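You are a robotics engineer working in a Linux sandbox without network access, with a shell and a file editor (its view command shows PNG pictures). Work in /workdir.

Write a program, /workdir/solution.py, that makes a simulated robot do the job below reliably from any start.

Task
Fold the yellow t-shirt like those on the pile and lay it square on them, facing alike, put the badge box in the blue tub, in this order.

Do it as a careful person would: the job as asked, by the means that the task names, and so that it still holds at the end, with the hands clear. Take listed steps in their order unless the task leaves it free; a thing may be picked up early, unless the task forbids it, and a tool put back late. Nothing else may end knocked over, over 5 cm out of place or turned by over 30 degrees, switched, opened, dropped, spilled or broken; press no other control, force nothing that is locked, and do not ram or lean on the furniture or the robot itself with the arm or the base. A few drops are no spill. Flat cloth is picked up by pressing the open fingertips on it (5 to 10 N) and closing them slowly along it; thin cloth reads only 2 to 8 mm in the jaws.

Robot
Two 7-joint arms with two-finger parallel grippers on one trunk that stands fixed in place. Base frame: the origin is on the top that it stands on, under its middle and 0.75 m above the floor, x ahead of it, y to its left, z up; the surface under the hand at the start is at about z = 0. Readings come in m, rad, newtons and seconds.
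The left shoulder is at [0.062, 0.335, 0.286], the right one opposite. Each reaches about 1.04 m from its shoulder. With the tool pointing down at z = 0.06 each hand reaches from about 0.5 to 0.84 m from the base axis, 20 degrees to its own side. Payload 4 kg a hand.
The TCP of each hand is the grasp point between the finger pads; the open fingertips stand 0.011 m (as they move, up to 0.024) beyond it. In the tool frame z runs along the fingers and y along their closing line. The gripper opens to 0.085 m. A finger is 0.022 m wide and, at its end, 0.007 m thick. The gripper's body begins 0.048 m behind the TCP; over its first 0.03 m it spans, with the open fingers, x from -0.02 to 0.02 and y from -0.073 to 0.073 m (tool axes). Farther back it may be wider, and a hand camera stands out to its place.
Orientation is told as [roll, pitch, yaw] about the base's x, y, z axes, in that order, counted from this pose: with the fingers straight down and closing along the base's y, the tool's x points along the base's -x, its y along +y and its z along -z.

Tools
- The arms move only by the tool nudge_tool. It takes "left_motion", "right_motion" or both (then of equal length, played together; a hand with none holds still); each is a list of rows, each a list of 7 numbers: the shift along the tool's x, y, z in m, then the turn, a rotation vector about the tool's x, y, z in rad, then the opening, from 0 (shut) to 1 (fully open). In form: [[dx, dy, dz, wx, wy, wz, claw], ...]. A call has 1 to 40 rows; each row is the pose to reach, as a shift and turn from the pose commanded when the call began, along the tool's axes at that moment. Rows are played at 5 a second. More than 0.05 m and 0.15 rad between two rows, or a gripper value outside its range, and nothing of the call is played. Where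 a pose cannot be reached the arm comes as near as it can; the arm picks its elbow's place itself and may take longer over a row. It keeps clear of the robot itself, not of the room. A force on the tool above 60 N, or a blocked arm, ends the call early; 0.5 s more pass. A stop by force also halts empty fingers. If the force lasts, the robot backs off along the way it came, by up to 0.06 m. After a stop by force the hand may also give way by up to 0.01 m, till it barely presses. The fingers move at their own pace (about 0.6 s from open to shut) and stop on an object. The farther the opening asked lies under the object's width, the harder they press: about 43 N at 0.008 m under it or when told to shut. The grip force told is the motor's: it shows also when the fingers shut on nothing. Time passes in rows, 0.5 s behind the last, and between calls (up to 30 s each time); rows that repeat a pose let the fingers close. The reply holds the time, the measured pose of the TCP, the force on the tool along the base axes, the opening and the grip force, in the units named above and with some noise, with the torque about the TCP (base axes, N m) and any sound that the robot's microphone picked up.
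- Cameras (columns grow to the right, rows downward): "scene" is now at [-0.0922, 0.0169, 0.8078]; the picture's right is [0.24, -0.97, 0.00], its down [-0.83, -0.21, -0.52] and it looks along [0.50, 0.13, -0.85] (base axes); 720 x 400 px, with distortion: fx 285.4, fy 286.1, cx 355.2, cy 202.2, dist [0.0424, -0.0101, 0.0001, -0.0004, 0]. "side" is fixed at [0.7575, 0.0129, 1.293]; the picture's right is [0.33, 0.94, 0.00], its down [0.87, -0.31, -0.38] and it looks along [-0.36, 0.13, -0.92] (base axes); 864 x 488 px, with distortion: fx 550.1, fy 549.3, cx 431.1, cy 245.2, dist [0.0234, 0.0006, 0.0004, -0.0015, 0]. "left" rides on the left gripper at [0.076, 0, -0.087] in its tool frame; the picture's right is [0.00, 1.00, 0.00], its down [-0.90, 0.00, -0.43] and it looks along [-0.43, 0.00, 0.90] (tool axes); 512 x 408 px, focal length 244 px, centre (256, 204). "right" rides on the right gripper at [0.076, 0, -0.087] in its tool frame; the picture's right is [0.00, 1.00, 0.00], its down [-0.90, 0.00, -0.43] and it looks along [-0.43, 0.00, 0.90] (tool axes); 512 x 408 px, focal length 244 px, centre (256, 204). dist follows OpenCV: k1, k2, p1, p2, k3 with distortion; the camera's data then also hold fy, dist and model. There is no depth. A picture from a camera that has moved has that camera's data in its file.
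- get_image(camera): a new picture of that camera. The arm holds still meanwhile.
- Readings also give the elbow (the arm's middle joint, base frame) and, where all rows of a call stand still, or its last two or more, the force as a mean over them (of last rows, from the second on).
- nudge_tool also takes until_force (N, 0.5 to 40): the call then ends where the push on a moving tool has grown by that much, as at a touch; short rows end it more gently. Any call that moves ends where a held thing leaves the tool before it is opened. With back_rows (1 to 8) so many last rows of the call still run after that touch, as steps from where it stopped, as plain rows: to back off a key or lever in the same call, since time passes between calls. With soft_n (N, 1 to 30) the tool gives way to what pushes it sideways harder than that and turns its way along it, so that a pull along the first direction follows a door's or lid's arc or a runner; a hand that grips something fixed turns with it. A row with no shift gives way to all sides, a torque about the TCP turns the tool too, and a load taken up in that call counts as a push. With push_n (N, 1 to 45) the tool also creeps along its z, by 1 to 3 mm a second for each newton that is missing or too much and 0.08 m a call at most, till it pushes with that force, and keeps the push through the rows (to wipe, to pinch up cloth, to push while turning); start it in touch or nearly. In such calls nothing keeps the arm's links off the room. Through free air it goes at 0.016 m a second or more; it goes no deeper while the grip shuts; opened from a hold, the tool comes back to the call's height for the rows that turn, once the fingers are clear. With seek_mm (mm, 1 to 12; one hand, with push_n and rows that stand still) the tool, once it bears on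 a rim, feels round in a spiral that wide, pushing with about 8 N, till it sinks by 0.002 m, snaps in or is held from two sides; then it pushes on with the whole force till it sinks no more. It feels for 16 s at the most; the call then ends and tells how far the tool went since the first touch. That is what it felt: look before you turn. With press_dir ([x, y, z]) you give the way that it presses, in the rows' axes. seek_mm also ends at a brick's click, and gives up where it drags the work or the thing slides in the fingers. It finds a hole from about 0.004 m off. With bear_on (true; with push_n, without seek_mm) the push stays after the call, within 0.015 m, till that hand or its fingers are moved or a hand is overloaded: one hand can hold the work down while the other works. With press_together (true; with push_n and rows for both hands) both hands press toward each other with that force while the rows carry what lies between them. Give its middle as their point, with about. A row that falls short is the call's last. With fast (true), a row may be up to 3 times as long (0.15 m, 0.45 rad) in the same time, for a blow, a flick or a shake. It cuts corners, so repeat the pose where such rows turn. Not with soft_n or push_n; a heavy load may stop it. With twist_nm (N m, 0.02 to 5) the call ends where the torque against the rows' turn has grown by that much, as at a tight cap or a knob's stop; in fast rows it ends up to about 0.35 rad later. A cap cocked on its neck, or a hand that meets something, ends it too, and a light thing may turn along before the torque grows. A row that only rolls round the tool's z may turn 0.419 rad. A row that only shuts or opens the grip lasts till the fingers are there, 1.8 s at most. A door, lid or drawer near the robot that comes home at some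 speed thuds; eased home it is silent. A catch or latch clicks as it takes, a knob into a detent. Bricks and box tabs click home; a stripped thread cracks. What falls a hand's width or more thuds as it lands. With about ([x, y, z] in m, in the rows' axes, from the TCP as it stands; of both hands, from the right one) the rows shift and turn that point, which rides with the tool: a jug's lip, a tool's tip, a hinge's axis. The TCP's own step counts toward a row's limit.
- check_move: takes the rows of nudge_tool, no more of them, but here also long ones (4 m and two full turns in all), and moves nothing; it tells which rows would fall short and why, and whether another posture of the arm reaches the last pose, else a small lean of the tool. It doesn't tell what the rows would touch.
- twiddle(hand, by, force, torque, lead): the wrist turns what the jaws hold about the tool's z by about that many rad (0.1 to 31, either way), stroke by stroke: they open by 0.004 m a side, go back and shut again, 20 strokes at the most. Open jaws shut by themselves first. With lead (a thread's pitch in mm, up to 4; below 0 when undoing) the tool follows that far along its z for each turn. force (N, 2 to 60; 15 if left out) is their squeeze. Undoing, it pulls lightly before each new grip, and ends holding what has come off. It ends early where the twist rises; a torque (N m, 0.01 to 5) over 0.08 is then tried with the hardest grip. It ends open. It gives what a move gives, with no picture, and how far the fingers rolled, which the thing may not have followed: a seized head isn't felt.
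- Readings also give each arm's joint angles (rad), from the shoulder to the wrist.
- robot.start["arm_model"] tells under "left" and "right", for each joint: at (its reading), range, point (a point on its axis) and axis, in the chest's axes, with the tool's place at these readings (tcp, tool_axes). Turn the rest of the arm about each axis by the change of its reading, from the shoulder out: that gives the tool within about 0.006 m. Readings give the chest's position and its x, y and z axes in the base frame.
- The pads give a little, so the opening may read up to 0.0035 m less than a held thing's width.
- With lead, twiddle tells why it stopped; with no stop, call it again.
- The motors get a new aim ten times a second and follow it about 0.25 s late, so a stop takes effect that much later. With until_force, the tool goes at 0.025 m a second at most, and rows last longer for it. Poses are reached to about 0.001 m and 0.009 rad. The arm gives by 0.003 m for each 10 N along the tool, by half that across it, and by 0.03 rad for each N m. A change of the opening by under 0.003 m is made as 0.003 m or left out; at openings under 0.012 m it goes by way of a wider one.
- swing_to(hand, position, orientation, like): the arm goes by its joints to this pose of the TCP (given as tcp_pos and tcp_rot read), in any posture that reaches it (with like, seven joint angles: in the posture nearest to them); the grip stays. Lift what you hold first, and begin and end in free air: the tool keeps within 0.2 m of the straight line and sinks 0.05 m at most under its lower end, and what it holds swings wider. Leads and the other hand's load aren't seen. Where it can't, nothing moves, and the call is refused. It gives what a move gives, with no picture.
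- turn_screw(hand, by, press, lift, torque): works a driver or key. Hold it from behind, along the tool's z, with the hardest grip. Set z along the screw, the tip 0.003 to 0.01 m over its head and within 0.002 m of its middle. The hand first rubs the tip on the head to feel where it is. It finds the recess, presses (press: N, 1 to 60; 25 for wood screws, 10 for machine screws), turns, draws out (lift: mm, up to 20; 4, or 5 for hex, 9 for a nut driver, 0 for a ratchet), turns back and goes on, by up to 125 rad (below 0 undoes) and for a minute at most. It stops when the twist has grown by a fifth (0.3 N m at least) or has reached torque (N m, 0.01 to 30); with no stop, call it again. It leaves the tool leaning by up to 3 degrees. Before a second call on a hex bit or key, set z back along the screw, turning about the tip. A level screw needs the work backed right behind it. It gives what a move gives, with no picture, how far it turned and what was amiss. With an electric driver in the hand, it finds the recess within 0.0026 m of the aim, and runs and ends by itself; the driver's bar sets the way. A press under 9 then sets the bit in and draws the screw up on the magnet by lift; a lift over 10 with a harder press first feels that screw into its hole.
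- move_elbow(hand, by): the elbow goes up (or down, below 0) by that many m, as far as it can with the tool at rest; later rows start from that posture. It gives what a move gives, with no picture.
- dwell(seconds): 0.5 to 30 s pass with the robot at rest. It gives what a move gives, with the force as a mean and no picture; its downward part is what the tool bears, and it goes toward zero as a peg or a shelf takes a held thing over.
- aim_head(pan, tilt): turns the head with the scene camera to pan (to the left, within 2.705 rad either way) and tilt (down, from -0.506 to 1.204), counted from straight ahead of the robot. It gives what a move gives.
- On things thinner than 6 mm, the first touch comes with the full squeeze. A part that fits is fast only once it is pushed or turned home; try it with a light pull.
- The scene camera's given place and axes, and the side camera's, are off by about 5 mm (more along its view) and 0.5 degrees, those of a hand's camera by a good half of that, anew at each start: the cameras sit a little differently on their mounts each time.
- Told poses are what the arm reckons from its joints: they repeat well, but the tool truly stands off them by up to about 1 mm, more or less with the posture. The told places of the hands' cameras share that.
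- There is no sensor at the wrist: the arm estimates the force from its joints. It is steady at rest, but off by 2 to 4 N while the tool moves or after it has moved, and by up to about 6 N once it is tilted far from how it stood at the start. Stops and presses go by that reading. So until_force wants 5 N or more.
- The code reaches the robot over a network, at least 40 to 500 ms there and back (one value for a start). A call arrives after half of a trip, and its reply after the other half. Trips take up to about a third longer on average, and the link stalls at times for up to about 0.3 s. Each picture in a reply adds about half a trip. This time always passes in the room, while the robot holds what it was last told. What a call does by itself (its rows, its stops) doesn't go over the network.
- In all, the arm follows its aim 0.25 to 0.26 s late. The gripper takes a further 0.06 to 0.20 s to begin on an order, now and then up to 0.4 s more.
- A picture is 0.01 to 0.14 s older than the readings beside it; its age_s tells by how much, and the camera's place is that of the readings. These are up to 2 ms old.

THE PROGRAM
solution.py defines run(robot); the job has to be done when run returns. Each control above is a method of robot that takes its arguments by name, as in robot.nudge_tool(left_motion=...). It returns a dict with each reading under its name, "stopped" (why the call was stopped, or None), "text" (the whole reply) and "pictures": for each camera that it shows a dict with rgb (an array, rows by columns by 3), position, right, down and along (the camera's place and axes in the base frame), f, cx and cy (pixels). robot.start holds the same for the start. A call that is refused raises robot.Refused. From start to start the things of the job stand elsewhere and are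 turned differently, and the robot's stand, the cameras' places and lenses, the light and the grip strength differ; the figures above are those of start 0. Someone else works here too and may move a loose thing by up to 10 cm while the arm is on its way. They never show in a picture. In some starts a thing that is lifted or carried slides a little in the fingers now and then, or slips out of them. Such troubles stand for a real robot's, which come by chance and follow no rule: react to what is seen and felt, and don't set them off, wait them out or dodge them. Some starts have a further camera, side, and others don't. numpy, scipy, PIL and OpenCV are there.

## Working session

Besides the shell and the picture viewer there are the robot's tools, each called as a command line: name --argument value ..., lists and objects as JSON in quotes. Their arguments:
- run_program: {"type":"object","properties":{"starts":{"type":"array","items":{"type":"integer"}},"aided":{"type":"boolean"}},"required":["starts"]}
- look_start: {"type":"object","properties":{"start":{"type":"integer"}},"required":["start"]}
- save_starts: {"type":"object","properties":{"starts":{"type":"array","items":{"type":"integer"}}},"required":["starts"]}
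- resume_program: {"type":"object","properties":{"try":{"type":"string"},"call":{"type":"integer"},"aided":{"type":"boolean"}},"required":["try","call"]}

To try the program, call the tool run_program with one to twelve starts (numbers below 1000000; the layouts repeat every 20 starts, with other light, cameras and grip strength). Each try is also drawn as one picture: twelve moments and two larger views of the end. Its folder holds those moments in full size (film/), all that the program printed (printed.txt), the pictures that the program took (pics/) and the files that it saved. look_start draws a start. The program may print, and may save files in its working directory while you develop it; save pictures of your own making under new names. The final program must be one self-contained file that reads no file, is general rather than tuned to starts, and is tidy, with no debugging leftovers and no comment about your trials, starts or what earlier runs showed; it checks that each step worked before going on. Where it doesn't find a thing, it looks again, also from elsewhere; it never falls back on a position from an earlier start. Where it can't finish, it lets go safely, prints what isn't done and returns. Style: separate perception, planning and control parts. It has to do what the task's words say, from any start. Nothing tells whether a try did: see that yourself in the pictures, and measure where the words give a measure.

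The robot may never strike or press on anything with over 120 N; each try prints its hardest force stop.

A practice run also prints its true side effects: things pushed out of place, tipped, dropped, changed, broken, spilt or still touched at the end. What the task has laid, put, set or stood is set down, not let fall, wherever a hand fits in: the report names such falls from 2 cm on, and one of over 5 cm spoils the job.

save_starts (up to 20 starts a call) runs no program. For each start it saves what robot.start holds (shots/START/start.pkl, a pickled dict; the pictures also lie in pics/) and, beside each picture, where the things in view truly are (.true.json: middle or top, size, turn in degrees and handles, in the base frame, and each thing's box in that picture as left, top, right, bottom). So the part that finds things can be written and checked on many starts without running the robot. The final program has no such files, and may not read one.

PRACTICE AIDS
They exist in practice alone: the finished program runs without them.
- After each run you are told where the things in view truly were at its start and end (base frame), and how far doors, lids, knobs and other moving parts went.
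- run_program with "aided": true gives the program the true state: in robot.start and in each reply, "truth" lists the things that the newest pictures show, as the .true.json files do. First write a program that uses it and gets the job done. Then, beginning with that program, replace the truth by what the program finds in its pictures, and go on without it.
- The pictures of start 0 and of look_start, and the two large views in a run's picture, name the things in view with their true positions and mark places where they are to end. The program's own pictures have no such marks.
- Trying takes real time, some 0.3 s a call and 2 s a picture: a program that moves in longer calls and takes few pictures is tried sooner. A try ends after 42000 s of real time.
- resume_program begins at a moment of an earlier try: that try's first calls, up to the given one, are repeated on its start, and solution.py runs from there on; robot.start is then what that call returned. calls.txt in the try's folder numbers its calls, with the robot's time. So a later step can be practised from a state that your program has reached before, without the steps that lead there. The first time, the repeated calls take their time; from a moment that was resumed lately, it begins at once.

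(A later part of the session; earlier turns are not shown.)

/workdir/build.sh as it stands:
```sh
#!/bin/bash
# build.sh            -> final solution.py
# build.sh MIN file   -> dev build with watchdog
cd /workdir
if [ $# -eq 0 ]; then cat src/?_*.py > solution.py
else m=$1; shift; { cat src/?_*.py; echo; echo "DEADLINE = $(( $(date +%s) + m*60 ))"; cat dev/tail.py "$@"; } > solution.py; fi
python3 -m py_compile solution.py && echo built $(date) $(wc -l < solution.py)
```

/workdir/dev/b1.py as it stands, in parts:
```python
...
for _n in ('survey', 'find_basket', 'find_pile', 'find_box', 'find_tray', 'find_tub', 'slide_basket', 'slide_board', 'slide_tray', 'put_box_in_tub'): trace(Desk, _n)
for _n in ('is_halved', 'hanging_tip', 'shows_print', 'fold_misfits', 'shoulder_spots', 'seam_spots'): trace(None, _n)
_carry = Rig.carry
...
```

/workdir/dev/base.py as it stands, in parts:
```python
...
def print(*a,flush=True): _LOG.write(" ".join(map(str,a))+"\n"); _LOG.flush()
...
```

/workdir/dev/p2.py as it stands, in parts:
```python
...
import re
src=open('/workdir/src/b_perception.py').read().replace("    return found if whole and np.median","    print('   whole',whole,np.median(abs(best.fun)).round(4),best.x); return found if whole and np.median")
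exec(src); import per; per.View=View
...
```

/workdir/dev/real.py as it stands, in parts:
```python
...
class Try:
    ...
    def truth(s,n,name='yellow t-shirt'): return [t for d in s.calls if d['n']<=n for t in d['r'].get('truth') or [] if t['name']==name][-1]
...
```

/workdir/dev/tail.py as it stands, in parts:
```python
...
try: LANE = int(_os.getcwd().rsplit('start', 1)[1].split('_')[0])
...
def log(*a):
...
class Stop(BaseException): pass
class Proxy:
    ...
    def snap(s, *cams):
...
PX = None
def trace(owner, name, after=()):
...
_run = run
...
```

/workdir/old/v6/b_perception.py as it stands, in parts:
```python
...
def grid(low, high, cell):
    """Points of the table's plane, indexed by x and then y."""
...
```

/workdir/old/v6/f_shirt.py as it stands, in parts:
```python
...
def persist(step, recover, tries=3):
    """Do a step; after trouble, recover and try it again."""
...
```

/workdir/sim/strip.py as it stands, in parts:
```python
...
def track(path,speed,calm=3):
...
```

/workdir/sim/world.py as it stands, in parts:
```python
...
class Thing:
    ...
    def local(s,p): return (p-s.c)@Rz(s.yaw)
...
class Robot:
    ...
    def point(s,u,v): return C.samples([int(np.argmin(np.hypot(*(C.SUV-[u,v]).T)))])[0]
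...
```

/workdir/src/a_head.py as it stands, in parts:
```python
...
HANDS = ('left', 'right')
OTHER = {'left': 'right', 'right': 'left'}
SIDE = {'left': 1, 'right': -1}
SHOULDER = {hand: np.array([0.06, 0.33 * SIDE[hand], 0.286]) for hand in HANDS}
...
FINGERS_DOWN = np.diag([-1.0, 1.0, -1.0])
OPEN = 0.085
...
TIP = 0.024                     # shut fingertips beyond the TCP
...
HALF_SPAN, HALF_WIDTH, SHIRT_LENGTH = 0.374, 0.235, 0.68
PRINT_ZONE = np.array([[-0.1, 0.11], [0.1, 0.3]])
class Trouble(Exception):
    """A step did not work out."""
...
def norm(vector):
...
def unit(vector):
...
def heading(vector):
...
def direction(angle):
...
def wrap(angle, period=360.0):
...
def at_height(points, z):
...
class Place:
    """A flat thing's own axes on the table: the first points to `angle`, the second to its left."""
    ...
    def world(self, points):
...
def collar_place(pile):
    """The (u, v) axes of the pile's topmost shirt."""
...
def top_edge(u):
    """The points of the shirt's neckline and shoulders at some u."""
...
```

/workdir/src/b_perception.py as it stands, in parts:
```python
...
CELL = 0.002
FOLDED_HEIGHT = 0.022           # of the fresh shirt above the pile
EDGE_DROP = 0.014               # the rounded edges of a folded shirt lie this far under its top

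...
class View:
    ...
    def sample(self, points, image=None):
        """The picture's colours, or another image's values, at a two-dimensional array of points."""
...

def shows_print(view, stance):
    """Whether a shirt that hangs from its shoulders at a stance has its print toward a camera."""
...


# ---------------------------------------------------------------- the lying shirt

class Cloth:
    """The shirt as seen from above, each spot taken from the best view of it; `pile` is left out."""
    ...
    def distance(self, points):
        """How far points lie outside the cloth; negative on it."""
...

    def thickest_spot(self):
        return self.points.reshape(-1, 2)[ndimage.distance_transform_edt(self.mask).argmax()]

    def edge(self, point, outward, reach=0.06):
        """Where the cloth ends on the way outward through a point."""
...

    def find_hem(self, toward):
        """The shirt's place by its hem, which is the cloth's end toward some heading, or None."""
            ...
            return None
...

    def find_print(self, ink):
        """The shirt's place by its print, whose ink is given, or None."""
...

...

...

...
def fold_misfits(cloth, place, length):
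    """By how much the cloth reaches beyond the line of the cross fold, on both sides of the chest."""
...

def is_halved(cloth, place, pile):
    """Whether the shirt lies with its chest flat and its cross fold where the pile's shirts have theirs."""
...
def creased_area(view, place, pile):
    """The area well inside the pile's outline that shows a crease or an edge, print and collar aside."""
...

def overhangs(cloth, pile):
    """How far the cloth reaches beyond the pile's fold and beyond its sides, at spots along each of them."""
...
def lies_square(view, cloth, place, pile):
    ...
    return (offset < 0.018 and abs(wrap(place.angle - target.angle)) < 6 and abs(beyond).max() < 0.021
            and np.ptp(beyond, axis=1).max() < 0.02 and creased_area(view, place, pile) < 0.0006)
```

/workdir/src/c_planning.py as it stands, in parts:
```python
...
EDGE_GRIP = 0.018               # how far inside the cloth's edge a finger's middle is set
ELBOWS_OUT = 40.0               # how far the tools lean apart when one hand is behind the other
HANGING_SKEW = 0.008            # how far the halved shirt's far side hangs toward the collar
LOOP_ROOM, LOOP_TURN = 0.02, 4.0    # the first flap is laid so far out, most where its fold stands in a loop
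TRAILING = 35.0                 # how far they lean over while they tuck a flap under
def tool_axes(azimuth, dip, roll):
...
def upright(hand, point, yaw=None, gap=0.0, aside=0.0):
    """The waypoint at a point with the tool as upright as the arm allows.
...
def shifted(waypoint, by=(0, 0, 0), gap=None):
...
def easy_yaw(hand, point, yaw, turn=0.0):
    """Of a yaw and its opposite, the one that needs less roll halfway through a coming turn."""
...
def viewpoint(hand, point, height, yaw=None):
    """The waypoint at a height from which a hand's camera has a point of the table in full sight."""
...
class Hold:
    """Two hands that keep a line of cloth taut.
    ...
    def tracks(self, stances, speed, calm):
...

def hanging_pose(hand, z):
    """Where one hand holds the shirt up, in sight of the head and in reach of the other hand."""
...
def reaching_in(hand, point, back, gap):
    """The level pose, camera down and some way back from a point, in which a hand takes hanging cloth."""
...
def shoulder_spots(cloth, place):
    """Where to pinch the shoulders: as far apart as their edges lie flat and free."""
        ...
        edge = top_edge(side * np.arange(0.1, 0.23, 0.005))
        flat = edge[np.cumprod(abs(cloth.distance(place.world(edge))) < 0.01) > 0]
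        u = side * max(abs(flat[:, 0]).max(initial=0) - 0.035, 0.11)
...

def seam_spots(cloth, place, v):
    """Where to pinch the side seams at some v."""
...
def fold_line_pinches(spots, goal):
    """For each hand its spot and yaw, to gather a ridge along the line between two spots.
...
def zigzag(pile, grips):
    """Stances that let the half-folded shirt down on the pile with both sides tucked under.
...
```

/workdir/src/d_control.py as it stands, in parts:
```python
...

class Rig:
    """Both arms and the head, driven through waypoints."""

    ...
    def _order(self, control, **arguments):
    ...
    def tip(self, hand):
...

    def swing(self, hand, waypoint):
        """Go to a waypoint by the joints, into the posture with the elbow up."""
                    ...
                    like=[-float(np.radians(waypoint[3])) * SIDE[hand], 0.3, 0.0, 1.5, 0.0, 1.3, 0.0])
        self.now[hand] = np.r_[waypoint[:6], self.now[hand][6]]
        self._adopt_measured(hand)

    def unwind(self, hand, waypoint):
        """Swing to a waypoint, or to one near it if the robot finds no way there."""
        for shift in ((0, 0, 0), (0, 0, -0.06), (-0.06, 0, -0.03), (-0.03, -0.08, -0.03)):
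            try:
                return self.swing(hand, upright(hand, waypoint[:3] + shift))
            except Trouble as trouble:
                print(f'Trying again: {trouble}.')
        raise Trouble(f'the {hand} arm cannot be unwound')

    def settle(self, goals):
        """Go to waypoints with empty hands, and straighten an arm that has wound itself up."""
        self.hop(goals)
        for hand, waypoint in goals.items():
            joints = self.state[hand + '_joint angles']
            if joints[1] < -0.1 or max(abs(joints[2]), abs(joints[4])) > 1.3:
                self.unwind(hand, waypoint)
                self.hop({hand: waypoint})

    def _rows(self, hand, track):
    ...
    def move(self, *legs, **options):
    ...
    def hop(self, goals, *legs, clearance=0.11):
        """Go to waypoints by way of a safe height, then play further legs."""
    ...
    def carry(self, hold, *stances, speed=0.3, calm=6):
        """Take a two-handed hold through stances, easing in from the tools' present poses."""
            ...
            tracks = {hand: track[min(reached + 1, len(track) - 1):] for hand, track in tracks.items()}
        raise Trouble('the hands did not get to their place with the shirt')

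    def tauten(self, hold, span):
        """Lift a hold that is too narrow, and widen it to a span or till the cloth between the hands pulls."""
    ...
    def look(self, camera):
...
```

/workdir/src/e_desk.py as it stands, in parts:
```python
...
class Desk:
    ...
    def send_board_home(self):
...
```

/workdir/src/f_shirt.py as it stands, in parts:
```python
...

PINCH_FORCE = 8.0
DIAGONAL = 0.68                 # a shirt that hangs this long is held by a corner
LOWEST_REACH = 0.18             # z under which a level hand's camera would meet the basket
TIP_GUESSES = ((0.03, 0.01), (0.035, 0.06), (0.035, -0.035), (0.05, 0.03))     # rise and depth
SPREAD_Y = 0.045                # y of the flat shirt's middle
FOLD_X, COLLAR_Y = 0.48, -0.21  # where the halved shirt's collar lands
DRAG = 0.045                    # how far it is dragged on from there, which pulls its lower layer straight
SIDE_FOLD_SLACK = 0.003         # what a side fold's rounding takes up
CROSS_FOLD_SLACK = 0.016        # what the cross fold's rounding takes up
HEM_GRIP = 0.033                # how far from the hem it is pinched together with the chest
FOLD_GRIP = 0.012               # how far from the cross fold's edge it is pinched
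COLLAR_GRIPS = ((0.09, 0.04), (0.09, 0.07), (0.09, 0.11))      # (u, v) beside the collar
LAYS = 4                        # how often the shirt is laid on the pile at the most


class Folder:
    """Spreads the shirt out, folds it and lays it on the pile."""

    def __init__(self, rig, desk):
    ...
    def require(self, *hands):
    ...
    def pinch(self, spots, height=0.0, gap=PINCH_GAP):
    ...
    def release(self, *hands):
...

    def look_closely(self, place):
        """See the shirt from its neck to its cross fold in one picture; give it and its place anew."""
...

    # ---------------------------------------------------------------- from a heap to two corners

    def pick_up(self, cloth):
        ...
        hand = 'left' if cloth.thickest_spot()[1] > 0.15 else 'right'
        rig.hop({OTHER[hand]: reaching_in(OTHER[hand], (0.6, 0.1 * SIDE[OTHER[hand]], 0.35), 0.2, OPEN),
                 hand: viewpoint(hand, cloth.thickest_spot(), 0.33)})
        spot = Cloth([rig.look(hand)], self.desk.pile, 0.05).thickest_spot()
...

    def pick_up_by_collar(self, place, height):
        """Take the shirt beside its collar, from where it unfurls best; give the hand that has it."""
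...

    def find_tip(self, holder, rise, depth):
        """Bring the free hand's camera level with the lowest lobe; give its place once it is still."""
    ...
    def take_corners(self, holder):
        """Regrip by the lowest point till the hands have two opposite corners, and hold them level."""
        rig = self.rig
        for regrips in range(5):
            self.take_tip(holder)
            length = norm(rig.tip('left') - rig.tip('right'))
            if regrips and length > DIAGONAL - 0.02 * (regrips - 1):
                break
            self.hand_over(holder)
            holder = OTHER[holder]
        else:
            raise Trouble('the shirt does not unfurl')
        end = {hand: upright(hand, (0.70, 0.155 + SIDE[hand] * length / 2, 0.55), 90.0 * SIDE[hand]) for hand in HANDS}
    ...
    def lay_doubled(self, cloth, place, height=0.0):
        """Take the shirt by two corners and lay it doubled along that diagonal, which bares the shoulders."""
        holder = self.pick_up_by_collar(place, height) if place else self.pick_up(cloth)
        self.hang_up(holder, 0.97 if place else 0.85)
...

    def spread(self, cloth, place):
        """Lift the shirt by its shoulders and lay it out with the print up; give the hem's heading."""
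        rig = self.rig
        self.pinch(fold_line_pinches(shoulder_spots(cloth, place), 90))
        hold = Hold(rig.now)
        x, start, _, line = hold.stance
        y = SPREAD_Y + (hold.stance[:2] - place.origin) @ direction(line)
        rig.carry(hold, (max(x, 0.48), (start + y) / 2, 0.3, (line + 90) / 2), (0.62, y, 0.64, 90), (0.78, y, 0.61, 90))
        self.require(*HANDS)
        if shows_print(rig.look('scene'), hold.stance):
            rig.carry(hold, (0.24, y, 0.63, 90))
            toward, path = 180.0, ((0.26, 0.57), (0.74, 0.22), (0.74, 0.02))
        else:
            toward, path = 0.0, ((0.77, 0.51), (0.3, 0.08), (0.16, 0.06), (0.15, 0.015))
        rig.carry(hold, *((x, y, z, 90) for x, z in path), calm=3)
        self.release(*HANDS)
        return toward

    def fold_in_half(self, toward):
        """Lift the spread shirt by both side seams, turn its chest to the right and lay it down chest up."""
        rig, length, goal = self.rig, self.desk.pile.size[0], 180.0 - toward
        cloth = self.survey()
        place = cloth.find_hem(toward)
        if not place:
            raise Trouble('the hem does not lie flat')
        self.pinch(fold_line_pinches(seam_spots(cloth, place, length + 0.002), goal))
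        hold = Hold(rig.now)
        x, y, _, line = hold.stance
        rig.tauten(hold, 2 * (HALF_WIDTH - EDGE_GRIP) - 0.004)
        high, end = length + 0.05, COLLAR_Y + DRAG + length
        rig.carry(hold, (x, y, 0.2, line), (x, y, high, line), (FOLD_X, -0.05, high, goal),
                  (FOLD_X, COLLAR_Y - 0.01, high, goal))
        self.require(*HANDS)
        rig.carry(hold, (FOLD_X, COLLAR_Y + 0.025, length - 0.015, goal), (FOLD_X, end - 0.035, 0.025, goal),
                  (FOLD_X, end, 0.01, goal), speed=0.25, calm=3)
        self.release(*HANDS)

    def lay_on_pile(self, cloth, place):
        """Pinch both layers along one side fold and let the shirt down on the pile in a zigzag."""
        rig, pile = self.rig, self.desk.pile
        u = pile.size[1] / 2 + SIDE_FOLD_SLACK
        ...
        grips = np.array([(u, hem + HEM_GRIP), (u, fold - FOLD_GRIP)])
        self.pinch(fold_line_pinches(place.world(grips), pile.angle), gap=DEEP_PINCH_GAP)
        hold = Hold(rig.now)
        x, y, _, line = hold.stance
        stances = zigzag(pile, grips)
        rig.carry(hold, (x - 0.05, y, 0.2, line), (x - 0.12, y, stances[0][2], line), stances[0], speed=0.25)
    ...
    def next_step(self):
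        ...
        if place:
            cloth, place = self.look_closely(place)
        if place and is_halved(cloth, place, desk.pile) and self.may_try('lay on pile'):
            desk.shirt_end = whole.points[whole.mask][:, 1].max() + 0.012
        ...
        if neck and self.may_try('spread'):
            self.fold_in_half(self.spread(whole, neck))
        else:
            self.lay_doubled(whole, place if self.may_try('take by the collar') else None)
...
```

```bash
cd /workdir && python3 - <<'E'
import re
def sub(f,a,b,n=1):
    p='src/'+f; s=open(p).read(); assert s.count(a)==n,(f,a,s.count(a)); open(p,'w').write(s.replace(a,b))
def between(f,a,b,new):
    p='src/'+f; s=open(p).read(); i=s.index(a); j=s.index(b,i) if b else len(s); open(p,'w').write(s[:i]+new+s[j:])
B='b_perception.py'
between(B,'def shows_print','# ---------------------------------------------------------------- the lying','')
between(B,'    def find_hem','    def find_print','''    def find_hem(self):
        """The shirt's place by its hem, which is the cloth's far end, or None."""
        points = self.points[self.mask]
        if not len(points):
            return None
        left, right = (points[(points @ direction(angle)).argmax()] for angle in (45, -45))
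        if not 0.8 < norm(right - left) / (2 * HALF_WIDTH) < 1.1:
            return None
        rough = Place(*(left + right) / 2, heading(right - left))
        left, right = (self.edge(rough.world((u, 0)), rough.axes[1], 0.04) for u in (-0.17, 0.17))
        hem = Place(*(left + right) / 2, heading(right - left))
        return Place(*hem.world((0, -SHIRT_LENGTH)), hem.angle) if abs(wrap(hem.angle + 90)) < 25 else None

''')
between(B,'def is_halved','def overhangs','''def creased_area(view, place, height):
    """The area of the chest and the collar that shows a crease or an edge."""
    cells = grid((-0.122, 0.0), (0.122, 0.335), CELL)
    u, v = np.moveaxis(cells, -1, 0)
    plain = (v > top_edge(u)[..., 1] + 0.022) & ((v < 0.125) | (v > 0.28) | (abs(u) > 0.088))
    colours = view.sample(at_height(place.world(cells), height))
    slope = ndimage.gaussian_gradient_magnitude(np.log(colours[..., :2].sum(-1) + 10), 2) / CELL
    return (plain & (slope > CREASE_SLOPE)).sum() * CELL ** 2


def is_halved(view, cloth, place, pile):
    """Whether the shirt lies with its chest flat and its cross fold where the pile's shirts have theirs."""
    length = pile.size[0]
    chest = place.world(grid((-0.15, 0.055), (0.15, length - 0.03), 0.01))
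    misfits = fold_misfits(cloth, place, length)
    return (abs(misfits + 0.003).max() < 0.021 and np.ptp(misfits) < 0.022 and abs(wrap(place.angle)) < 25
            and (cloth.distance(chest) < 0).mean() > 0.98 and creased_area(view, place, 0.004) < 0.0015)


''')
sub(B,"creased_area(view, place, pile) < 0.0006)","creased_area(view, place, pile.top + FOLDED_HEIGHT / 2) < 0.0006)")
sub(B,"EDGE_DROP = 0.014 ","CREASE_SLOPE = 22.0             # of the logarithm of brightness, per m\nEDGE_DROP = 0.014 ")
C='c_planning.py'
sub(C,"LOOP_ROOM, LOOP_TURN = 0.02, 4.0 ","LOOP_ROOM, LOOP_TURN = 0.028, 7.0")
sub(C,"abs(cloth.distance(place.world(edge))) < 0.01)","abs(cloth.distance(place.world(edge))) < 0.008 + 0.04 * abs(edge[:, 0]))")
sub(C,'''def hanging_pose(hand, z):''','''def parked(hand):
    return upright(hand, (0.42, 0.6 * SIDE[hand], 0.4), gap=OPEN)


def overhead(hand, point):
    """The waypoint high over a point, moved out from the shoulder as far as the arm needs."""
    offset = point[:2] - SHOULDER[hand][:2]
    return upright(hand, at_height(SHOULDER[hand][:2] + max(norm(offset), 0.38) * unit(offset), 0.6))


def hanging_pose(hand, z):''')
sub(C,'''def seam_spots(''','''def collar_spots(cloth, place):
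    """The hand that takes the shirt beside its collar, from where it unfurls best, and the spots to try."""
    hand = 'left' if place.world(COLLAR_GRIPS[0])[1] > 0.36 else 'right'
    spots = place.world(np.multiply(COLLAR_GRIPS, (-SIDE[hand], 1)))
    return hand, spots[cloth.distance(spots) < -0.01]


def seam_spots(''')
sub(C,"ELBOWS_OUT = 40.0 ","COLLAR_GRIPS = ((0.09, 0.04), (0.09, 0.07), (0.09, 0.11), (0.09, 0.16))\nELBOWS_OUT = 40.0 ")
D='d_control.py'
between(D,'    def swing(self','        self.now[hand] = np.r_[waypoint[:6]','''    def swing(self, hand, waypoint, posture):
        """Go to a waypoint by the joints, into the posture nearest to seven joint angles."""
        axes = tool_axes(*waypoint[3:6])
        self._order(self.robot.swing_to, hand=hand, position=(waypoint[:3] - TIP * axes[:, 2]).tolist(),
                    orientation=Rotation.from_matrix(axes @ FINGERS_DOWN).as_euler('xyz').tolist(), like=list(posture))
''')
between(D,'    def unwind(self','    def settle','''    def unwind(self, hand, waypoint):
        """Swing to a waypoint with the elbow up, or to one near it if the robot finds no way there."""
        for shift in ((0, 0, 0), (0, 0, -0.06), (-0.06, 0, -0.03), (-0.03, -0.08, -0.03)):
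            goal = upright(hand, waypoint[:3] + shift)
            try:
                return self.swing(hand, goal, (-float(np.radians(goal[3])) * SIDE[hand], *ELBOW_UP))
            except Trouble as trouble:
                print(f'Trying again: {trouble}.')
        raise Trouble(f'the {hand} arm cannot be unwound')

    def turn_level(self, hand, waypoint):
        """Bring an empty hand to a level waypoint, by the joints if the robot finds a way."""
        try:
            self.swing(hand, waypoint, REACHING_IN)
        except Trouble:
            self.hop({hand: waypoint})

''')
sub(D,"\nclass Rig:",'''
ELBOW_UP = (0.3, 0.0, 1.5, 0.0, 1.3, 0.0)               # angles of all joints but the first, in rad
REACHING_IN = (-0.6, 0.6, 0.1, 2.0, -1.4, 1.7, -0.5)    # those of an arm whose hand points level and inward


class Rig:''')
sub(D,'''        raise Trouble('the hands did not get to their place with the shirt')''','''        if max(norm(track[-1, :3] - self.tip(hand)) for hand, track in tracks.items()) > 0.03:
            raise Trouble('the hands did not get to their place with the shirt')''')
F='f_shirt.py'
between(F,'PINCH_FORCE = 8.0','class Folder','''PINCH_FORCE = 8.0
DIAGONAL = 0.705                # a shirt that hangs this long is held by two opposite corners
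LOWEST_REACH = 0.18             # z under which a level hand's camera would meet the basket
TIP_GUESSES = ((0.03, 0.01), (0.035, 0.06), (0.035, -0.035), (0.05, 0.03))     # rise and depth
SPREAD_Y, HALVED_X = 0.045, 0.48    # where the middle line of the flat and of the halved shirt lies
# (x, z) of the shoulders: the shirt hangs beyond the table and is drawn over its edge, which flattens it.
SPREADING = ((0.77, 0.51), (0.36, 0.14), (0.16, 0.14), (0.15, 0.015))
# (y, z) of the cross fold: both layers are drawn straight while only their ends touch, and then laid down.
HALVING = ((-0.225, 0.41), (-0.205, 0.35), (-0.163, 0.28), (0.0, 0.25), (0.175, 0.025), (0.2, 0.01))
SIDE_FOLD_SLACK = 0.003         # what a side fold's rounding takes up
CROSS_FOLD_SLACK = 0.008        # what the cross fold's rounding adds to the length
HEM_GRIP = 0.07                 # how far from the hem it is pinched together with the chest
NEAR_COLLAR = (0.095, 0.122)    # v of that pinch; farther down, the collar would droop
FOLD_GRIP = 0.012               # how far from the cross fold's edge it is pinched
LAYS = 4                        # how often the shirt is laid on the pile at the most


''')
between(F,'    def look_closely','    # ---------------------------------------------------------------- from a heap','''    def look_closely(self, middle, yaw):
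        """See half of the shirt in one picture; give the view and the cloth."""
        self.rig.settle({'left': parked('left'), 'right': viewpoint('right', middle, 0.41, easy_yaw('right', middle, yaw))})
        view = self.rig.look('right')
        return view, Cloth([view], self.desk.pile)

''')
sub(F,'''        rig.hop({OTHER[hand]: reaching_in(OTHER[hand], (0.6, 0.1 * SIDE[OTHER[hand]], 0.35), 0.2, OPEN),
                 hand: viewpoint(hand, cloth.thickest_spot(), 0.33)})''','''        rig.hop({OTHER[hand]: parked(OTHER[hand]), hand: viewpoint(hand, cloth.thickest_spot(), 0.33)})''')
between(F,'    def pick_up_by_collar','    def find_tip','''    def pick_up_by_collar(self, cloth, place, height):
        """Take the shirt beside its collar, or anywhere if no cloth lies there; give the hand that has it."""
        hand, spots = collar_spots(cloth, place)
        if not len(spots):
            return self.pick_up(cloth)
        self.rig.hop({OTHER[hand]: parked(OTHER[hand])})
        untried = iter(spots)
        persist(lambda: self.pinch({hand: (next(untried), place.angle + 90)}, height), lambda: self.release(hand), len(spots))
        return hand

    def hang_up(self, holder, height):
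        """Raise the shirt clear of the table, which is then cleared, and make the other hand ready."""
        rig, taker = self.rig, OTHER[holder]
        rig.move({holder: overhead(holder, rig.tip(holder))}, {holder: hanging_pose(holder, height)}, speed=0.35, calm=6)
        self.require(holder)
        if holder == 'right':
            self.desk.send_board_home()
        rig.turn_level(taker, reaching_in(taker, (0.6, 0.1 * SIDE[taker], 0.35), 0.2, OPEN))

''')
between(F,'''        """Regrip by the lowest point''','''            self.hand_over(holder)''','''        """Regrip by the lowest point till the hands have two opposite corners, and hold them level.

        The hand that held the shirt first also takes the last corner, which decides the face that is laid down.
        """
        rig = self.rig
        for regrips in range(6):
            self.take_tip(holder)
            length = norm(rig.tip('left') - rig.tip('right'))
            if regrips % 2 and length > DIAGONAL - 0.012 * (regrips - 1):
                break
''')
sub(F,"self.pick_up_by_collar(place, height) if place","self.pick_up_by_collar(cloth, place, height) if place")
between(F,'    def spread(self','''        self.pinch(fold_line_pinches(place.world(grips)''','''    def spread(self, cloth, place):
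        """Lift the shirt by its shoulders and lay it out on its other face, with the hem away from the robot."""
        rig = self.rig
        self.pinch(fold_line_pinches(shoulder_spots(cloth, place), 90))
        hold = Hold(rig.now)
        x, start, _, line = hold.stance
        y = SPREAD_Y + (hold.stance[:2] - place.origin) @ direction(line)
        rig.carry(hold, (max(x, 0.48), (start + y) / 2, 0.3, (line + 90) / 2), (0.62, y, 0.64, 90), (0.78, y, 0.61, 90))
        self.require(*HANDS)
        rig.carry(hold, *((x, y, z, 90) for x, z in SPREADING), calm=3)
        self.release(*HANDS)

    def fold_in_half(self):
        """Lift the spread shirt by both side seams, turn its chest to the right and lay it down chest up."""
        rig, high = self.rig, HALVING[0][1]
        _, cloth = self.look_closely(np.array([0.5, SPREAD_Y]), 0.0)
        place = cloth.find_hem()
        if not place or not cloth.shows_ink():
            raise Trouble('the shirt does not lie spread out with its print up')
        spots = seam_spots(cloth, place, self.desk.pile.size[0] - CROSS_FOLD_SLACK)
        span = 2 * (HALF_WIDTH - EDGE_GRIP)
        if abs(norm(spots[1] - spots[0]) - span) > 0.05:
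            raise Trouble('the shirt does not lie flat')
        self.pinch(fold_line_pinches(spots, 180))
        hold = Hold(rig.now)
        x, y, _, line = hold.stance
        rig.tauten(hold, span - 0.004)
        rig.carry(hold, (x, y, 0.2, line), (x, y, high, line), (HALVED_X, -0.05, high, 180), (HALVED_X, *HALVING[0], 180))
        self.require(*HANDS)
        rig.carry(hold, *((HALVED_X, y, z, 180) for y, z in HALVING[1:]), speed=0.25, calm=3)
        self.release(*HANDS)

    def lay_on_pile(self, cloth, place):
        """Pinch both layers along one side fold and let the shirt down on the pile in a zigzag."""
        rig, pile = self.rig, self.desk.pile
        u = pile.size[1] / 2 + SIDE_FOLD_SLACK
        misfits = fold_misfits(cloth, place, pile.size[0])
        fold = pile.size[0] + misfits[1]
        grips = np.array([(u, np.clip(2 * fold - SHIRT_LENGTH + HEM_GRIP, *NEAR_COLLAR)), (u, fold - FOLD_GRIP)])
''')
sub(F,"stances = zigzag(pile, grips)","stances = zigzag(pile, grips - (0, misfits.mean() / 2))")
sub(F,'''            cloth, place = self.look_closely(place)
        if place and is_halved(cloth, place, desk.pile)''','''            view, cloth = self.look_closely(place.world((0, 0.22)), place.angle + 90)
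            place = cloth.find_print(desk.ink)
        if place and is_halved(view, cloth, place, desk.pile)''')
sub(F,"            self.fold_in_half(self.spread(whole, neck))","            self.spread(whole, neck)\n            self.fold_in_half()")
sub(B,'''    def thickest_spot(self):''','''    def shows_ink(self):
        return self.ink.sum() * CELL ** 2 > 0.001

    def thickest_spot(self):''')
E
./build.sh; cat sim/devtest.py; sed -n 1,200p sim/go.py | cut -c1-180 | head -80
```

```text
built Fri Jan 1 19:49:17 UTC 2027 1474
"""run /workdir/solution.py (dev build) in the stand-in"""
import os,sys,shutil,runpy
os.environ['OMP_NUM_THREADS']=os.environ['OPENBLAS_NUM_THREADS']='1'
from world import *
cv2.setNumThreads(1)
n=int(sys.argv[1]); out=f'/workdir/sim/o/000_start{n}'; shutil.rmtree(out,ignore_errors=True); os.makedirs(out); os.chdir(out)
R=Robot(n,out=out,**{'lb':.016,'comp':.03,**eval('dict('+','.join(sys.argv[2:])+')')})
g={'__name__':'sol'}; exec(compile(open('/workdir/solution.py').read(),'solution.py','exec'),g)
_ft=g['Folder'].take_tip
def _take_tip(self,holder):
    R.rehang(holder); R.idle(.4); return _ft(self,holder)
g['Folder'].take_tip=_take_tip
g['run'](R); print({k:(np.round(T.c-T.c0,3).tolist()) for k,T in R.th.items()},'sim',round(R.t),'awake',round(R.awake))
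"""run the whole program in the stand-in"""
import os,sys,time,shutil,glob,traceback,re
os.environ['OMP_NUM_THREADS']=os.environ['OPENBLAS_NUM_THREADS']='1'
from world import *
cv2.setNumThreads(1)
import mont
np.set_printoptions(precision=3,suppress=True,linewidth=200)
for _f in sorted(glob.glob('/workdir/src/?_*.py')): exec(compile(open(_f).read(),_f,'exec'))
def brief(x):
    if isinstance(x,Block): return f'B({x.origin} {x.angle:.0f} {x.size})'
    if isinstance(x,Place): return f'P({x.origin} {x.angle:.0f})'
    if isinstance(x,(tuple,list)): return '('+','.join(map(brief,x))+')'
    if isinstance(x,float): return f'{x:.3f}'
    return str(x) if isinstance(x,(str,int,np.ndarray,type(None),np.bool_)) else ''
R=None; STOP=[None,1]; QUIET=[False]
class Stop(BaseException): pass
def trace(owner,name,state=False):
    get=(lambda:getattr(owner,name)) if owner else (lambda:globals()[name]); fn=get()
    def w(*a,**k):
        if QUIET[0]: return fn(*a,**k)
        if state: checkpoint(name,a[0])
        try: r=fn(*a,**k)
        except Trouble as e: print(f'[{R.calls}] t={R.t:.0f} {name} TROUBLE {e}'); raise
        print(f'[{R.calls}] t={R.t:.0f}/{R.awake:.0f} {name} {brief(r)}',*([{h:R.held_uv(h).mean(0).tolist() and np.round(R.held_uv(h).mean(0),2).tolist() for h in HANDS if len(R.h
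        if name==STOP[0]: STOP[1]-=1
        if STOP[1]<=0: raise Stop()
        return r
    setattr(owner,name,w) if owner else globals().__setitem__(name,w)
def checkpoint(name,f):
    R.save(f'{R.out}/ck{R.calls:03d}.pkl'); pickle.dump(({k:v for k,v in f.desk.__dict__.items() if k!='rig'},f.rig.now),open(f'{R.out}/ck{R.calls:03d}.st','wb'))
for n in('pick_up','find_tip','take_tip','hand_over','take_corners','lay_doubled','spread','fold_in_half','lay_on_pile','pinch','put_down'): trace(Folder,n)
trace(Folder,'next_step',True)
for n in('survey','find_basket','slide_basket','slide_board','slide_tray','put_box_in_tub'): trace(Desk,n)
for n in('is_halved','shows_print'): trace(None,n)
def _wrapfind(name,attr):
    fn=getattr(Cloth,name)
    def f(self,*a):
        pl=fn(self,*a)
        if not QUIET[0]: print(f'   {name} {getattr(self,attr,9):.4f} {brief(pl)} area {self.area:.3f}')
        return pl
    setattr(Cloth,name,f)
_wrapfind('find_neck','neck_misfit'); _wrapfind('find_print','print_misfit')
_ft=Folder.take_tip
def _take_tip(self,holder):
    if R.fresh: R.rehang(holder); R.idle(.4)
    return _ft(self,holder)
Folder.take_tip=_take_tip
_pd=Folder.put_down; NTR=[0]
def _put_down(self):
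    NTR[0]-=1
    if NTR[0]<0: raise Stop()
    return _pd(self)
Folder.put_down=_put_down
def outline(res=.002):
    P=C.POS[:,:2]; o=P.min(0)-.02; m=np.zeros((np.ptp(P,axis=0)[::-1]/res+21).astype(int),np.uint8)
    for t in C.TRI: cv2.fillConvexPoly(m,np.rint((P[t]-o)/res).astype(np.int32),1)
    return m,o,res
def score(r):
    T=r.th['pile']; L=T.local(C.POS[:,:3]); a=np.c_[-L[:,1],L[:,0]]; n=T.local(r.point(0,.03))
    print('RESULT x',a[:,0].min().round(3),a[:,0].max().round(3),'y',a[:,1].min().round(3),a[:,1].max().round(3),'size',np.ptp(a,axis=0),'neck',np.array([-n[1],n[0]]),'top',C.POS[:
    print({k:(np.round(T.c-T.c0,3).tolist()) for k,T in r.th.items()})
def go(n,stop=None,ck=None,tag='',times=1,troubles=0,fresh=True,dense=0,layers=9,**par):
    global R; NTR[0]=troubles; out=f'/workdir/sim/o/{n}{tag}'; STOP[:]=stop,times
    if ck: state=open(ck[:-3]+'st','rb').read(); shutil.copy(ck,f'/tmp/ck{os.getpid()}.pkl')
    shutil.rmtree(out,ignore_errors=True); os.makedirs(out); par={'lb':.018,'comp':.03,**par}; R=Robot(n,out=out,**par); t=time.time()
    R.fresh=fresh; R.dense=dense; R.layers=layers
    try:
        if ck:
            R.load(f'/tmp/ck{os.getpid()}.pkl'); R.fresh=fresh; R.dense=dense; R.layers=layers; C.params(**{**R.par,**par}); rig=Rig(R); d,rig.now=pickle.loads(state); desk=Desk(ri
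        else: run(R)
    except Stop: pass
    except Exception: print(traceback.format_exc()[-700:])
    for h in HANDS:
        Q=np.array([q for c,k,q,d in R.qlog if k==h]); D=[(abs(d).max().round(2),c,int(abs(d).argmax())) for c,k,q,d in R.qlog if k==h]; print(h,'q',Q.min(0).round(1),Q.max(0).roun
    score(R); print('wall',round(time.time()-t),'sim',round(R.t),'awake',round(R.awake)); return R
if __name__=='__main__':
    go(int(sys.argv[1]),**eval('dict('+','.join(sys.argv[2:])+')'))
```

```bash
cd /workdir && python3 - <<'E'
p='src/f_shirt.py'; s=open(p).read()
a="""        self.rig.settle({'left': parked('left'), 'right': viewpoint('right', middle, 0.41, easy_yaw('right', middle, yaw))})
"""
b="""        self.rig.settle({'left': upright('left', (0.46, 0.45, 0.42), gap=OPEN),
                         'right': viewpoint('right', middle, 0.41, easy_yaw('right', middle, yaw))})
"""
assert a in s; open(p,'w').write(s.replace(a,b))
p='dev/tail.py'; s=open(p).read(); s=s.replace("'shows_print', ","'collar_spots', "); open(p,'w').write(s)
E
cat > dev/b2.py <<'E'
_sq = lies_square
CHECKS = []
def _report(tag, view, cloth, place, pile):
    t = collar_place(pile); m = PRINT_ZONE.mean(0); o = overhangs(cloth, pile); ok = _sq(view, cloth, place, pile)
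    log(f'  {tag} [{PX.n}] offset', t.local(place.world(m)) - m, 'angle', round(wrap(place.angle - t.angle), 1), 'min', o.min(1), 'max', o.max(1), 'creased', round(1e4 * creased_area(view, place, pile.top + FOLDED_HEIGHT / 2), 1), ok, PX.truth.get('yellow t-shirt'))
    return ok
def lies_square(view, cloth, place, pile):
    ok = _report('SQUARE', view, cloth, place, pile); CHECKS.append(ok)
    PX.snap('side', 'scene')
    try:
        base = RIG.now['left'].copy()
        for by in ((0, -.1, 0), (-.045, -.03, -.12), (.045, -.03, -.12)):
            RIG.move({'left': shifted(base, by)}); PX.snap('left')
    except Trouble as e: log('LOOK TROUBLE', e)
    if len(CHECKS) >= MAX_LAYS: raise Stop()
    return ok
MAX_LAYS = 1
_ih = is_halved
def is_halved(view, cloth, place, pile):
    strict = _ih(view, cloth, place, pile); length = pile.size[0]; m = fold_misfits(cloth, place, length)
    chest = place.world(grid((-0.15, 0.055), (0.15, length - 0.03), 0.01)); cover = (cloth.distance(chest) < 0).mean()
    log('  HALVED strict', strict, m, 'angle', round(place.angle, 1), 'cover', round(cover, 3), 'creased', round(1e4 * creased_area(view, place, .004), 1))
    return abs(m).max() < 0.03 and abs(wrap(place.angle)) < 25 and cover > 0.97
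HALVING = HALVING[:3] + (({0: 0.0, 1: -0.02, 2: 0.02}[LANE % 3], 0.25),) + HALVING[4:]
trace(Rig, 'tauten')
_rel = Folder.release
def _release(self, *hands):
    if self.tried[-1:] == ['lay on pile']: PX.snap('left', 'right', 'side')
    _rel(self, *hands)
Folder.release = _release
trace(Cloth, 'find_hem'); trace(None, 'lies_square'); trace(Rig, 'turn_level')
def dev_run(robot): log('HALVING', HALVING); _run(robot)
E
./build.sh 30 dev/b2.py && cd sim && (time timeout 560 python3 devtest.py 0 > /tmp/dt0.txt 2>&1 & time timeout 560 python3 devtest.py 1 > /tmp/dt1.txt 2>&1; wait); tail -5 /tmp/dt0.txt /tmp/dt1.txt; grep -v "^  *\[\|^  *[lr] \[" o/000_start0/log.txt | cut -c1-200 | grep -v STATE | tail -70
```

```text
built Fri Jan 1 19:49:51 UTC 2027 1591
LANE 0 Fri Jan  1 19:49:52 2027
HALVING ((-0.225, 0.41), (-0.205, 0.35), (-0.163, 0.28), (0.0, 0.25), (0.175, 0.025), (0.2, 0.01))
        TEXT force
  find_print 1.0000 None area 0.021
  find_neck 0.0058 None area 0.021
< [36] t=67.5 turn_level None
  find_print 0.8101 None area 0.168
  find_neck 0.0063 None area 0.168
< [95] t=145.4 turn_level None
  find_print 0.8010 None area 0.091
  find_neck 0.0057 None area 0.091
< [127] t=198.2 turn_level None
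  find_print 1.0000 None area 0.086
  find_neck 0.0051 None area 0.086
< [163] t=255.4 turn_level None
  find_print 0.8546 None area 0.133
  find_neck 0.0059 None area 0.133
< [218] t=332.1 turn_level None
  find_print 1.0000 None area 0.225
  find_neck 0.0011 P([ 0.471 -0.116] 38) area 0.225
< [246] t=381.2 find_hem P([-0.016  0.084] -94)
< [250] t=388.7 tauten None
  find_print 0.0587 P([ 0.481 -0.121] -1) area 0.145
  find_print 0.0240 P([ 0.481 -0.121] -1) area 0.150
  HALVED strict True [-0.02  -0.021] angle -1.2 cover 1.0 creased 0.4
  find_print 0.1748 P([0.205 0.408] -88) area 0.104
  SQUARE [275] offset [-0.013  0.008] angle -0.4 min [-0.013 -0.016 -0.005] max [-0.003  0.017  0.026] creased 3.4 False None
Traceback (most recent call last):
  File "solution.py", line 1556, in run
    try: dev_run(PX)
         ~~~~~~~^^^^
  File "solution.py", line 1591, in dev_run
    def dev_run(robot): log('HALVING', HALVING); _run(robot)
                                                 ~~~~^^^^^^^
  File "solution.py", line 1470, in run
    step()
    ~~~~^^
  File "solution.py", line 1448, in fold
    if self.next_step():
       ~~~~~~~~~~~~~~^^
  File "solution.py", line 1430, in next_step
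    return self.check_on_pile()
           ~~~~~~~~~~~~~~~~~~^^
  File "solution.py", line 1405, in check_on_pile
    self.neat = bool(place) and lies_square(view, cloth, place, pile)
                                ~~~~~~~~~~~^^^^^^^^^^^^^^^^^^^^^^^^^^
  File "solution.py", line 1531, in w
    try: r = fn(*a, **k)
             ~~^^^^^^^^^
  File "solution.py", line 1570, in lies_square
    base = RIG.now['left'].copy()
           ^^^
NameError: name 'RIG' is not defined. Did you mean: 'Rig'?

END 442.5 Fri Jan  1 19:51:40 2027
real	1m8.876s
user	1m3.974s
sys	0m0.281s

real	1m49.611s
user	1m45.336s
sys	0m0.362s
tail: option used in invalid context -- 5
```

```bash
cd /workdir && tail -12 dev/tail.py; echo ------; head -22 dev/b1.py; grep -c . sim/o/000_start1/log.txt; grep "HALVED\|SQUARE\|TROUBLE\|Error" sim/o/000_start1/log.txt | cut -c1-200
```

```text
_wrapfind('find_neck', 'neck_misfit'); _wrapfind('find_print', 'print_misfit')
def save_state(folder):
    log(f'STATE {PX.n} ' + repr(_pickle.dumps(({k: (v if not isinstance(v, Block) else ('B', *v.origin, v.angle, tuple(v.size), v.foot)) for k, v in folder.desk.__dict__.items() if k not in ('rig', 'ink')}, folder.rig.now, folder.tried)).hex()))
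    np.save('ink.npy', folder.desk.ink)
_run = run
def run(robot):
    global PX
    PX = Proxy(robot); log('LANE', LANE, _time.ctime())
    try: dev_run(PX)
    except Stop: log('STOPPED', _time.ctime())
    except Exception: log(_tb.format_exc())
    log('END', PX.t, _time.ctime())
------
for _n in ('pick_up', 'pick_up_by_collar', 'hang_up', 'find_tip', 'take_tip', 'hand_over', 'take_corners', 'check_on_pile', 'look_closely'): trace(Folder, _n)
trace(Folder, 'pinch', ('left', 'right'))
for _n in ('lay_doubled', 'spread', 'fold_in_half', 'lay_on_pile'): trace(Folder, _n, ('side',))
for _n in ('survey', 'find_basket', 'find_pile', 'find_box', 'find_tray', 'find_tub', 'slide_basket', 'slide_board', 'slide_tray', 'put_box_in_tub'): trace(Desk, _n)
for _n in ('is_halved', 'hanging_tip', 'shows_print', 'fold_misfits', 'shoulder_spots', 'seam_spots'): trace(None, _n)
_carry = Rig.carry
def _c(self, hold, *st, **k):
    _carry(self, hold, *st, **k); log('   stance', hold.stance, round(hold.span, 3))
    if st[-1][2] > 0.2: PX.snap('side', *(['scene'] if st[-1][0] < .7 else []))
Rig.carry = _c
_pd = Folder.put_down
def _put_down(self):
    log('PUT DOWN'); PX.snap('scene', 'side'); _pd(self)
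Folder.put_down = _put_down
_ns = Folder.next_step
def _nx(self):
    global RIG; RIG = self.rig
    save_state(self); log(f'> [{PX.n}] t={PX.t} next_step'); return _ns(self)
Folder.next_step = _nx
_sq = lies_square
CHECKS = []
def _report(tag, view, cloth, place, pile):
384
  HALVED strict False [ 0.1   -0.036] angle 133.2 cover 0.98 creased 5.2
  HALVED strict False [ 0.1   -0.035] angle 133.2 cover 0.98 creased 5.2
  HALVED strict False [ 0.1   -0.035] angle 133.2 cover 0.979 creased 5.3
  HALVED strict False [ 0.1   -0.034] angle 133.2 cover 0.979 creased 5.2
  HALVED strict False [-0.028 -0.014] angle -3.8 cover 0.994 creased 4.1
  SQUARE [177] offset [0.003 0.017] angle -0.5 min [-0.006 -0.015 -0.005] max [0.008 0.015 0.012] creased 14.8 False None
NameError: name 'RIG' is not defined. Did you mean: 'Rig'?
```

```bash
cd /workdir && head -19 dev/b1.py | sed "s/'shows_print', /'collar_spots', /" > dev/trace.py && ./build.sh 30 dev/trace.py dev/b2.py && cd sim && (timeout 560 python3 devtest.py 2 > /tmp/dt0.txt 2>&1 & timeout 560 python3 devtest.py 1 > /tmp/dt1.txt 2>&1; wait); cat /tmp/dt0.txt /tmp/dt1.txt; for l in 1 2; do grep -v "^  *\[\|^  *[lr] \[" o/000_start$l/log.txt | cut -c1-200 | grep -v "STATE\|find_tip\|hanging_tip\|^>" | tail -48; done
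```

```text
built Fri Jan 1 19:52:11 UTC 2027 1610
solution.py:1531: UserWarning: Gimbal lock detected. Setting third angle to zero since it is not possible to uniquely determine all angles.
  try: r = fn(*a, **k)
!! [25] t=41.2 hand touches basket 13
Trying again: the shirt does not lie spread out with its print up.
Trying again: the shirt does not lie spread out with its print up.
Trying again: the shirt does not lie spread out with its print up.
Giving up: the shirt could not be folded. Not done: fold the shirt onto the pile, put the moved things back, put the badge box in the tub, take the hands away.
{'basket': [0.0, -0.262, 0.0], 'board': [0.0, 0.0, 0.0], 'pile': [0.0, 0.0, 0.0], 'box': [0.0, 0.0, 0.0], 'tub': [0.0, 0.0, 0.0], 'tray': [0.0, 0.0, 0.0]} sim 770 awake 584
solution.py:1531: UserWarning: Gimbal lock detected. Setting third angle to zero since it is not possible to uniquely determine all angles.
  try: r = fn(*a, **k)
!! [25] t=41.2 hand touches basket 13
!! [66] t=111.0 SHORT left 12 [0.503 0.239 0.134] 0.0 [ 0.98  1.2   1.71  1.78 -1.18  1.63 -3.02]
!! [67] t=112.4 SHORT left 2 [0.503 0.239 0.171] 0.0 [ 0.99  1.15  1.76  1.73 -1.12  1.67 -3.02]
Trying again: an arm did not get to its place.
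!! [68] t=113.3 SHORT left 0 [0.467 0.204 0.134] 0.0 [ 1.11  1.24  1.79  1.87 -1.19  1.67 -3.02]
!! [69] t=114.7 SHORT left 2 [0.467 0.204 0.171] 0.0 [ 1.12  1.17  1.82  1.82 -1.11  1.7  -3.02]
Trying again: an arm did not get to its place.
!! [71] t=116.3 SHORT left 2 [0.467 0.204 0.207] 0.0 [ 1.12  1.11  1.87  1.76 -1.06  1.75 -3.02]
!! [79] t=128.2 SHORT left 12 [0.503 0.238 0.134] 0.0 [ 0.98  1.2   1.71  1.78 -1.18  1.63 -3.02]
!! [80] t=129.6 SHORT left 2 [0.503 0.238 0.171] 0.0 [ 0.99  1.15  1.76  1.73 -1.12  1.67 -3.02]
Trying again: an arm did not get to its place.
!! [81] t=130.6 SHORT left 0 [0.467 0.204 0.134] 0.0 [ 1.11  1.24  1.79  1.87 -1.19  1.67 -3.02]
!! [82] t=132.0 SHORT left 2 [0.467 0.204 0.171] 0.0 [ 1.12  1.17  1.82  1.82 -1.11  1.7  -3.02]
Trying again: an arm did not get to its place.
!! [84] t=133.5 SHORT left 2 [0.467 0.204 0.207] 0.0 [ 1.12  1.11  1.87  1.76 -1.06  1.75 -3.02]
!! [92] t=145.5 SHORT left 12 [0.503 0.238 0.134] 0.0 [ 0.98  1.2   1.71  1.78 -1.18  1.62 -3.02]
!! [93] t=146.8 SHORT left 2 [0.503 0.238 0.171] 0.0 [ 0.99  1.15  1.76  1.73 -1.12  1.67 -3.02]
Trying again: an arm did not get to its place.
!! [94] t=147.8 SHORT left 0 [0.467 0.204 0.134] 0.0 [ 1.11  1.24  1.79  1.87 -1.19  1.67 -3.02]
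!! [95] t=149.2 SHORT left 2 [0.467 0.204 0.171] 0.0 [ 1.12  1.17  1.82  1.82 -1.11  1.7  -3.02]
Trying again: an arm did not get to its place.
!! [97] t=150.8 SHORT left 2 [0.466 0.204 0.207] 0.0 [ 1.12  1.11  1.87  1.76 -1.06  1.74 -3.02]
Trying again: the shirt does not lie spread out with its print up.
Giving up: the shirt could not be folded. Not done: fold the shirt onto the pile, put the moved things back, put the badge box in the tub, take the hands away.
{'basket': [0.0, -0.278, 0.0], 'board': [0.0, 0.0, 0.0], 'pile': [0.0, 0.0, 0.0], 'box': [0.0, 0.0, 0.0], 'tub': [0.0, 0.0, 0.0], 'tray': [0.0, 0.0, 0.0]} sim 920 awake 683
< [513] t=783.3 look_closely (,)
< [513] t=783.3 find_hem P([-0.02   0.156] -103)
< [513] t=783.3 seam_spots ([ 0.288 -0.123],[0.374 0.252])
< [515] t=788.2 pinch None
   stance [ 0.331  0.065  0.04  77.005] 0.386
< [519] t=791.6 tauten None
   stance [  0.48   -0.225   0.41  180.   ] 0.43
   stance [  0.48   0.2    0.01 180.  ] 0.43
< [523] t=803.2 fold_in_half None
  find_print 0.4263 P([ 0.476 -0.137] -1) area 0.137
< [529] t=811.2 look_closely (,)
  find_print 0.3070 P([ 0.482 -0.135] -0) area 0.139
< [529] t=811.2 fold_misfits [-0.013 -0.021]
< [529] t=811.2 is_halved False
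< [529] t=811.2 fold_misfits [-0.013 -0.021]
  HALVED strict False [-0.013 -0.021] angle -0.2 cover 0.959 creased 2.8
< [529] t=811.2 collar_spots (right,[[ 0.572 -0.026]
< [532] t=816.7 pinch None
< [534] t=816.7 pick_up_by_collar right
< [536] t=829.2 turn_level None
< [536] t=829.2 hang_up None
< [547] t=834.9 take_tip None
< [549] t=842.0 hand_over None
< [558] t=847.0 take_tip None
< [560] t=854.1 hand_over None
< [569] t=859.1 take_tip None
< [571] t=866.3 hand_over None
< [576] t=870.4 take_tip None
< [577] t=874.4 take_corners None
   stance [ 0.215  0.155  0.015 90.   ] 0.718
< [579] t=880.0 lay_doubled None
  find_print 1.0000 None area 0.257
  find_neck 0.0011 P([0.583 0.382] 132) area 0.257
< [583] t=881.9 shoulder_spots ([0.385 0.46 ],[0.639 0.177])
< [585] t=888.1 pinch None
   stance [ 0.78   0.047  0.61  90.   ] 0.377
   stance [ 0.15   0.047  0.015 90.   ] 0.377
< [590] t=900.2 spread None
< [592] t=902.8 look_closely (,)
< [592] t=902.8 find_hem P([-0.016  0.045] -91)
< [592] t=902.8 seam_spots ([ 0.343 -0.179],[0.35  0.256])
< [594] t=908.0 pinch None
< [596] t=908.0 tauten None
   stance [  0.48   -0.225   0.41  180.   ] 0.435
   stance [  0.48   0.2    0.01 180.  ] 0.435
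< [600] t=920.0 fold_in_half None
PRINT Giving up: the shirt could not be folded. Not done: fold the shirt onto the pile, put the moved things back, put the badge box in the tub, take the hands away.
END 920.0 Fri Jan  1 19:55:46 2027
< [379] t=638.7 tauten None
   stance [  0.48   -0.225   0.41  180.   ] 0.431
   stance [  0.48   0.2    0.01 180.  ] 0.431
< [383] t=650.5 fold_in_half None
  find_print 0.0444 P([ 0.462 -0.116] -4) area 0.146
< [389] t=656.2 look_closely (,)
  find_print 0.0279 P([ 0.463 -0.115] -4) area 0.149
< [389] t=656.2 fold_misfits [-0.042 -0.023]
< [389] t=656.2 is_halved False
< [389] t=656.2 fold_misfits [-0.042 -0.023]
  HALVED strict False [-0.042 -0.023] angle -3.7 cover 0.985 creased 4.9
< [389] t=656.2 collar_spots (right,[[ 0.557 -0.051]
< [392] t=661.8 pinch None
< [394] t=661.8 pick_up_by_collar right
< [396] t=674.3 turn_level None
< [396] t=674.3 hang_up None
< [403] t=679.3 take_tip None
< [405] t=686.5 hand_over None
< [410] t=690.6 take_tip None
< [411] t=694.6 take_corners None
   stance [ 0.215  0.155  0.015 90.   ] 0.713
< [413] t=700.2 lay_doubled None
  find_print 1.0000 None area 0.192
  find_neck 0.0060 None area 0.192
< [421] t=709.1 pinch None
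< [423] t=709.1 pick_up left
< [425] t=721.4 turn_level None
< [425] t=721.4 hang_up None
< [430] t=725.8 take_tip None
< [432] t=732.8 hand_over None
< [437] t=736.9 take_tip None
< [438] t=740.9 take_corners None
   stance [ 0.215  0.155  0.015 90.   ] 0.719
< [440] t=746.5 lay_doubled None
  find_print 0.8374 None area 0.103
  find_neck 0.0010 P([0.444 0.003] 34) area 0.103
< [444] t=748.5 shoulder_spots ([0.55  0.187],[ 0.271 -0.017])
< [446] t=753.8 pinch None
   stance [ 0.78   0.066  0.61  90.   ] 0.345
   stance [ 0.15   0.066  0.015 90.   ] 0.345
< [451] t=766.0 spread None
< [453] t=768.5 look_closely (,)
< [453] t=768.5 find_hem P([-0.045  0.148] -103)
< [453] t=768.5 fold_in_half TROUBLE the shirt does not lie spread out with its print up
PRINT Trying again: the shirt does not lie spread out with its print up.
PUT DOWN
PRINT Giving up: the shirt could not be folded. Not done: fold the shirt onto the pile, put the moved things back, put the badge box in the tub, take the hands away.
END 770.3 Fri Jan  1 19:55:16 2027
```

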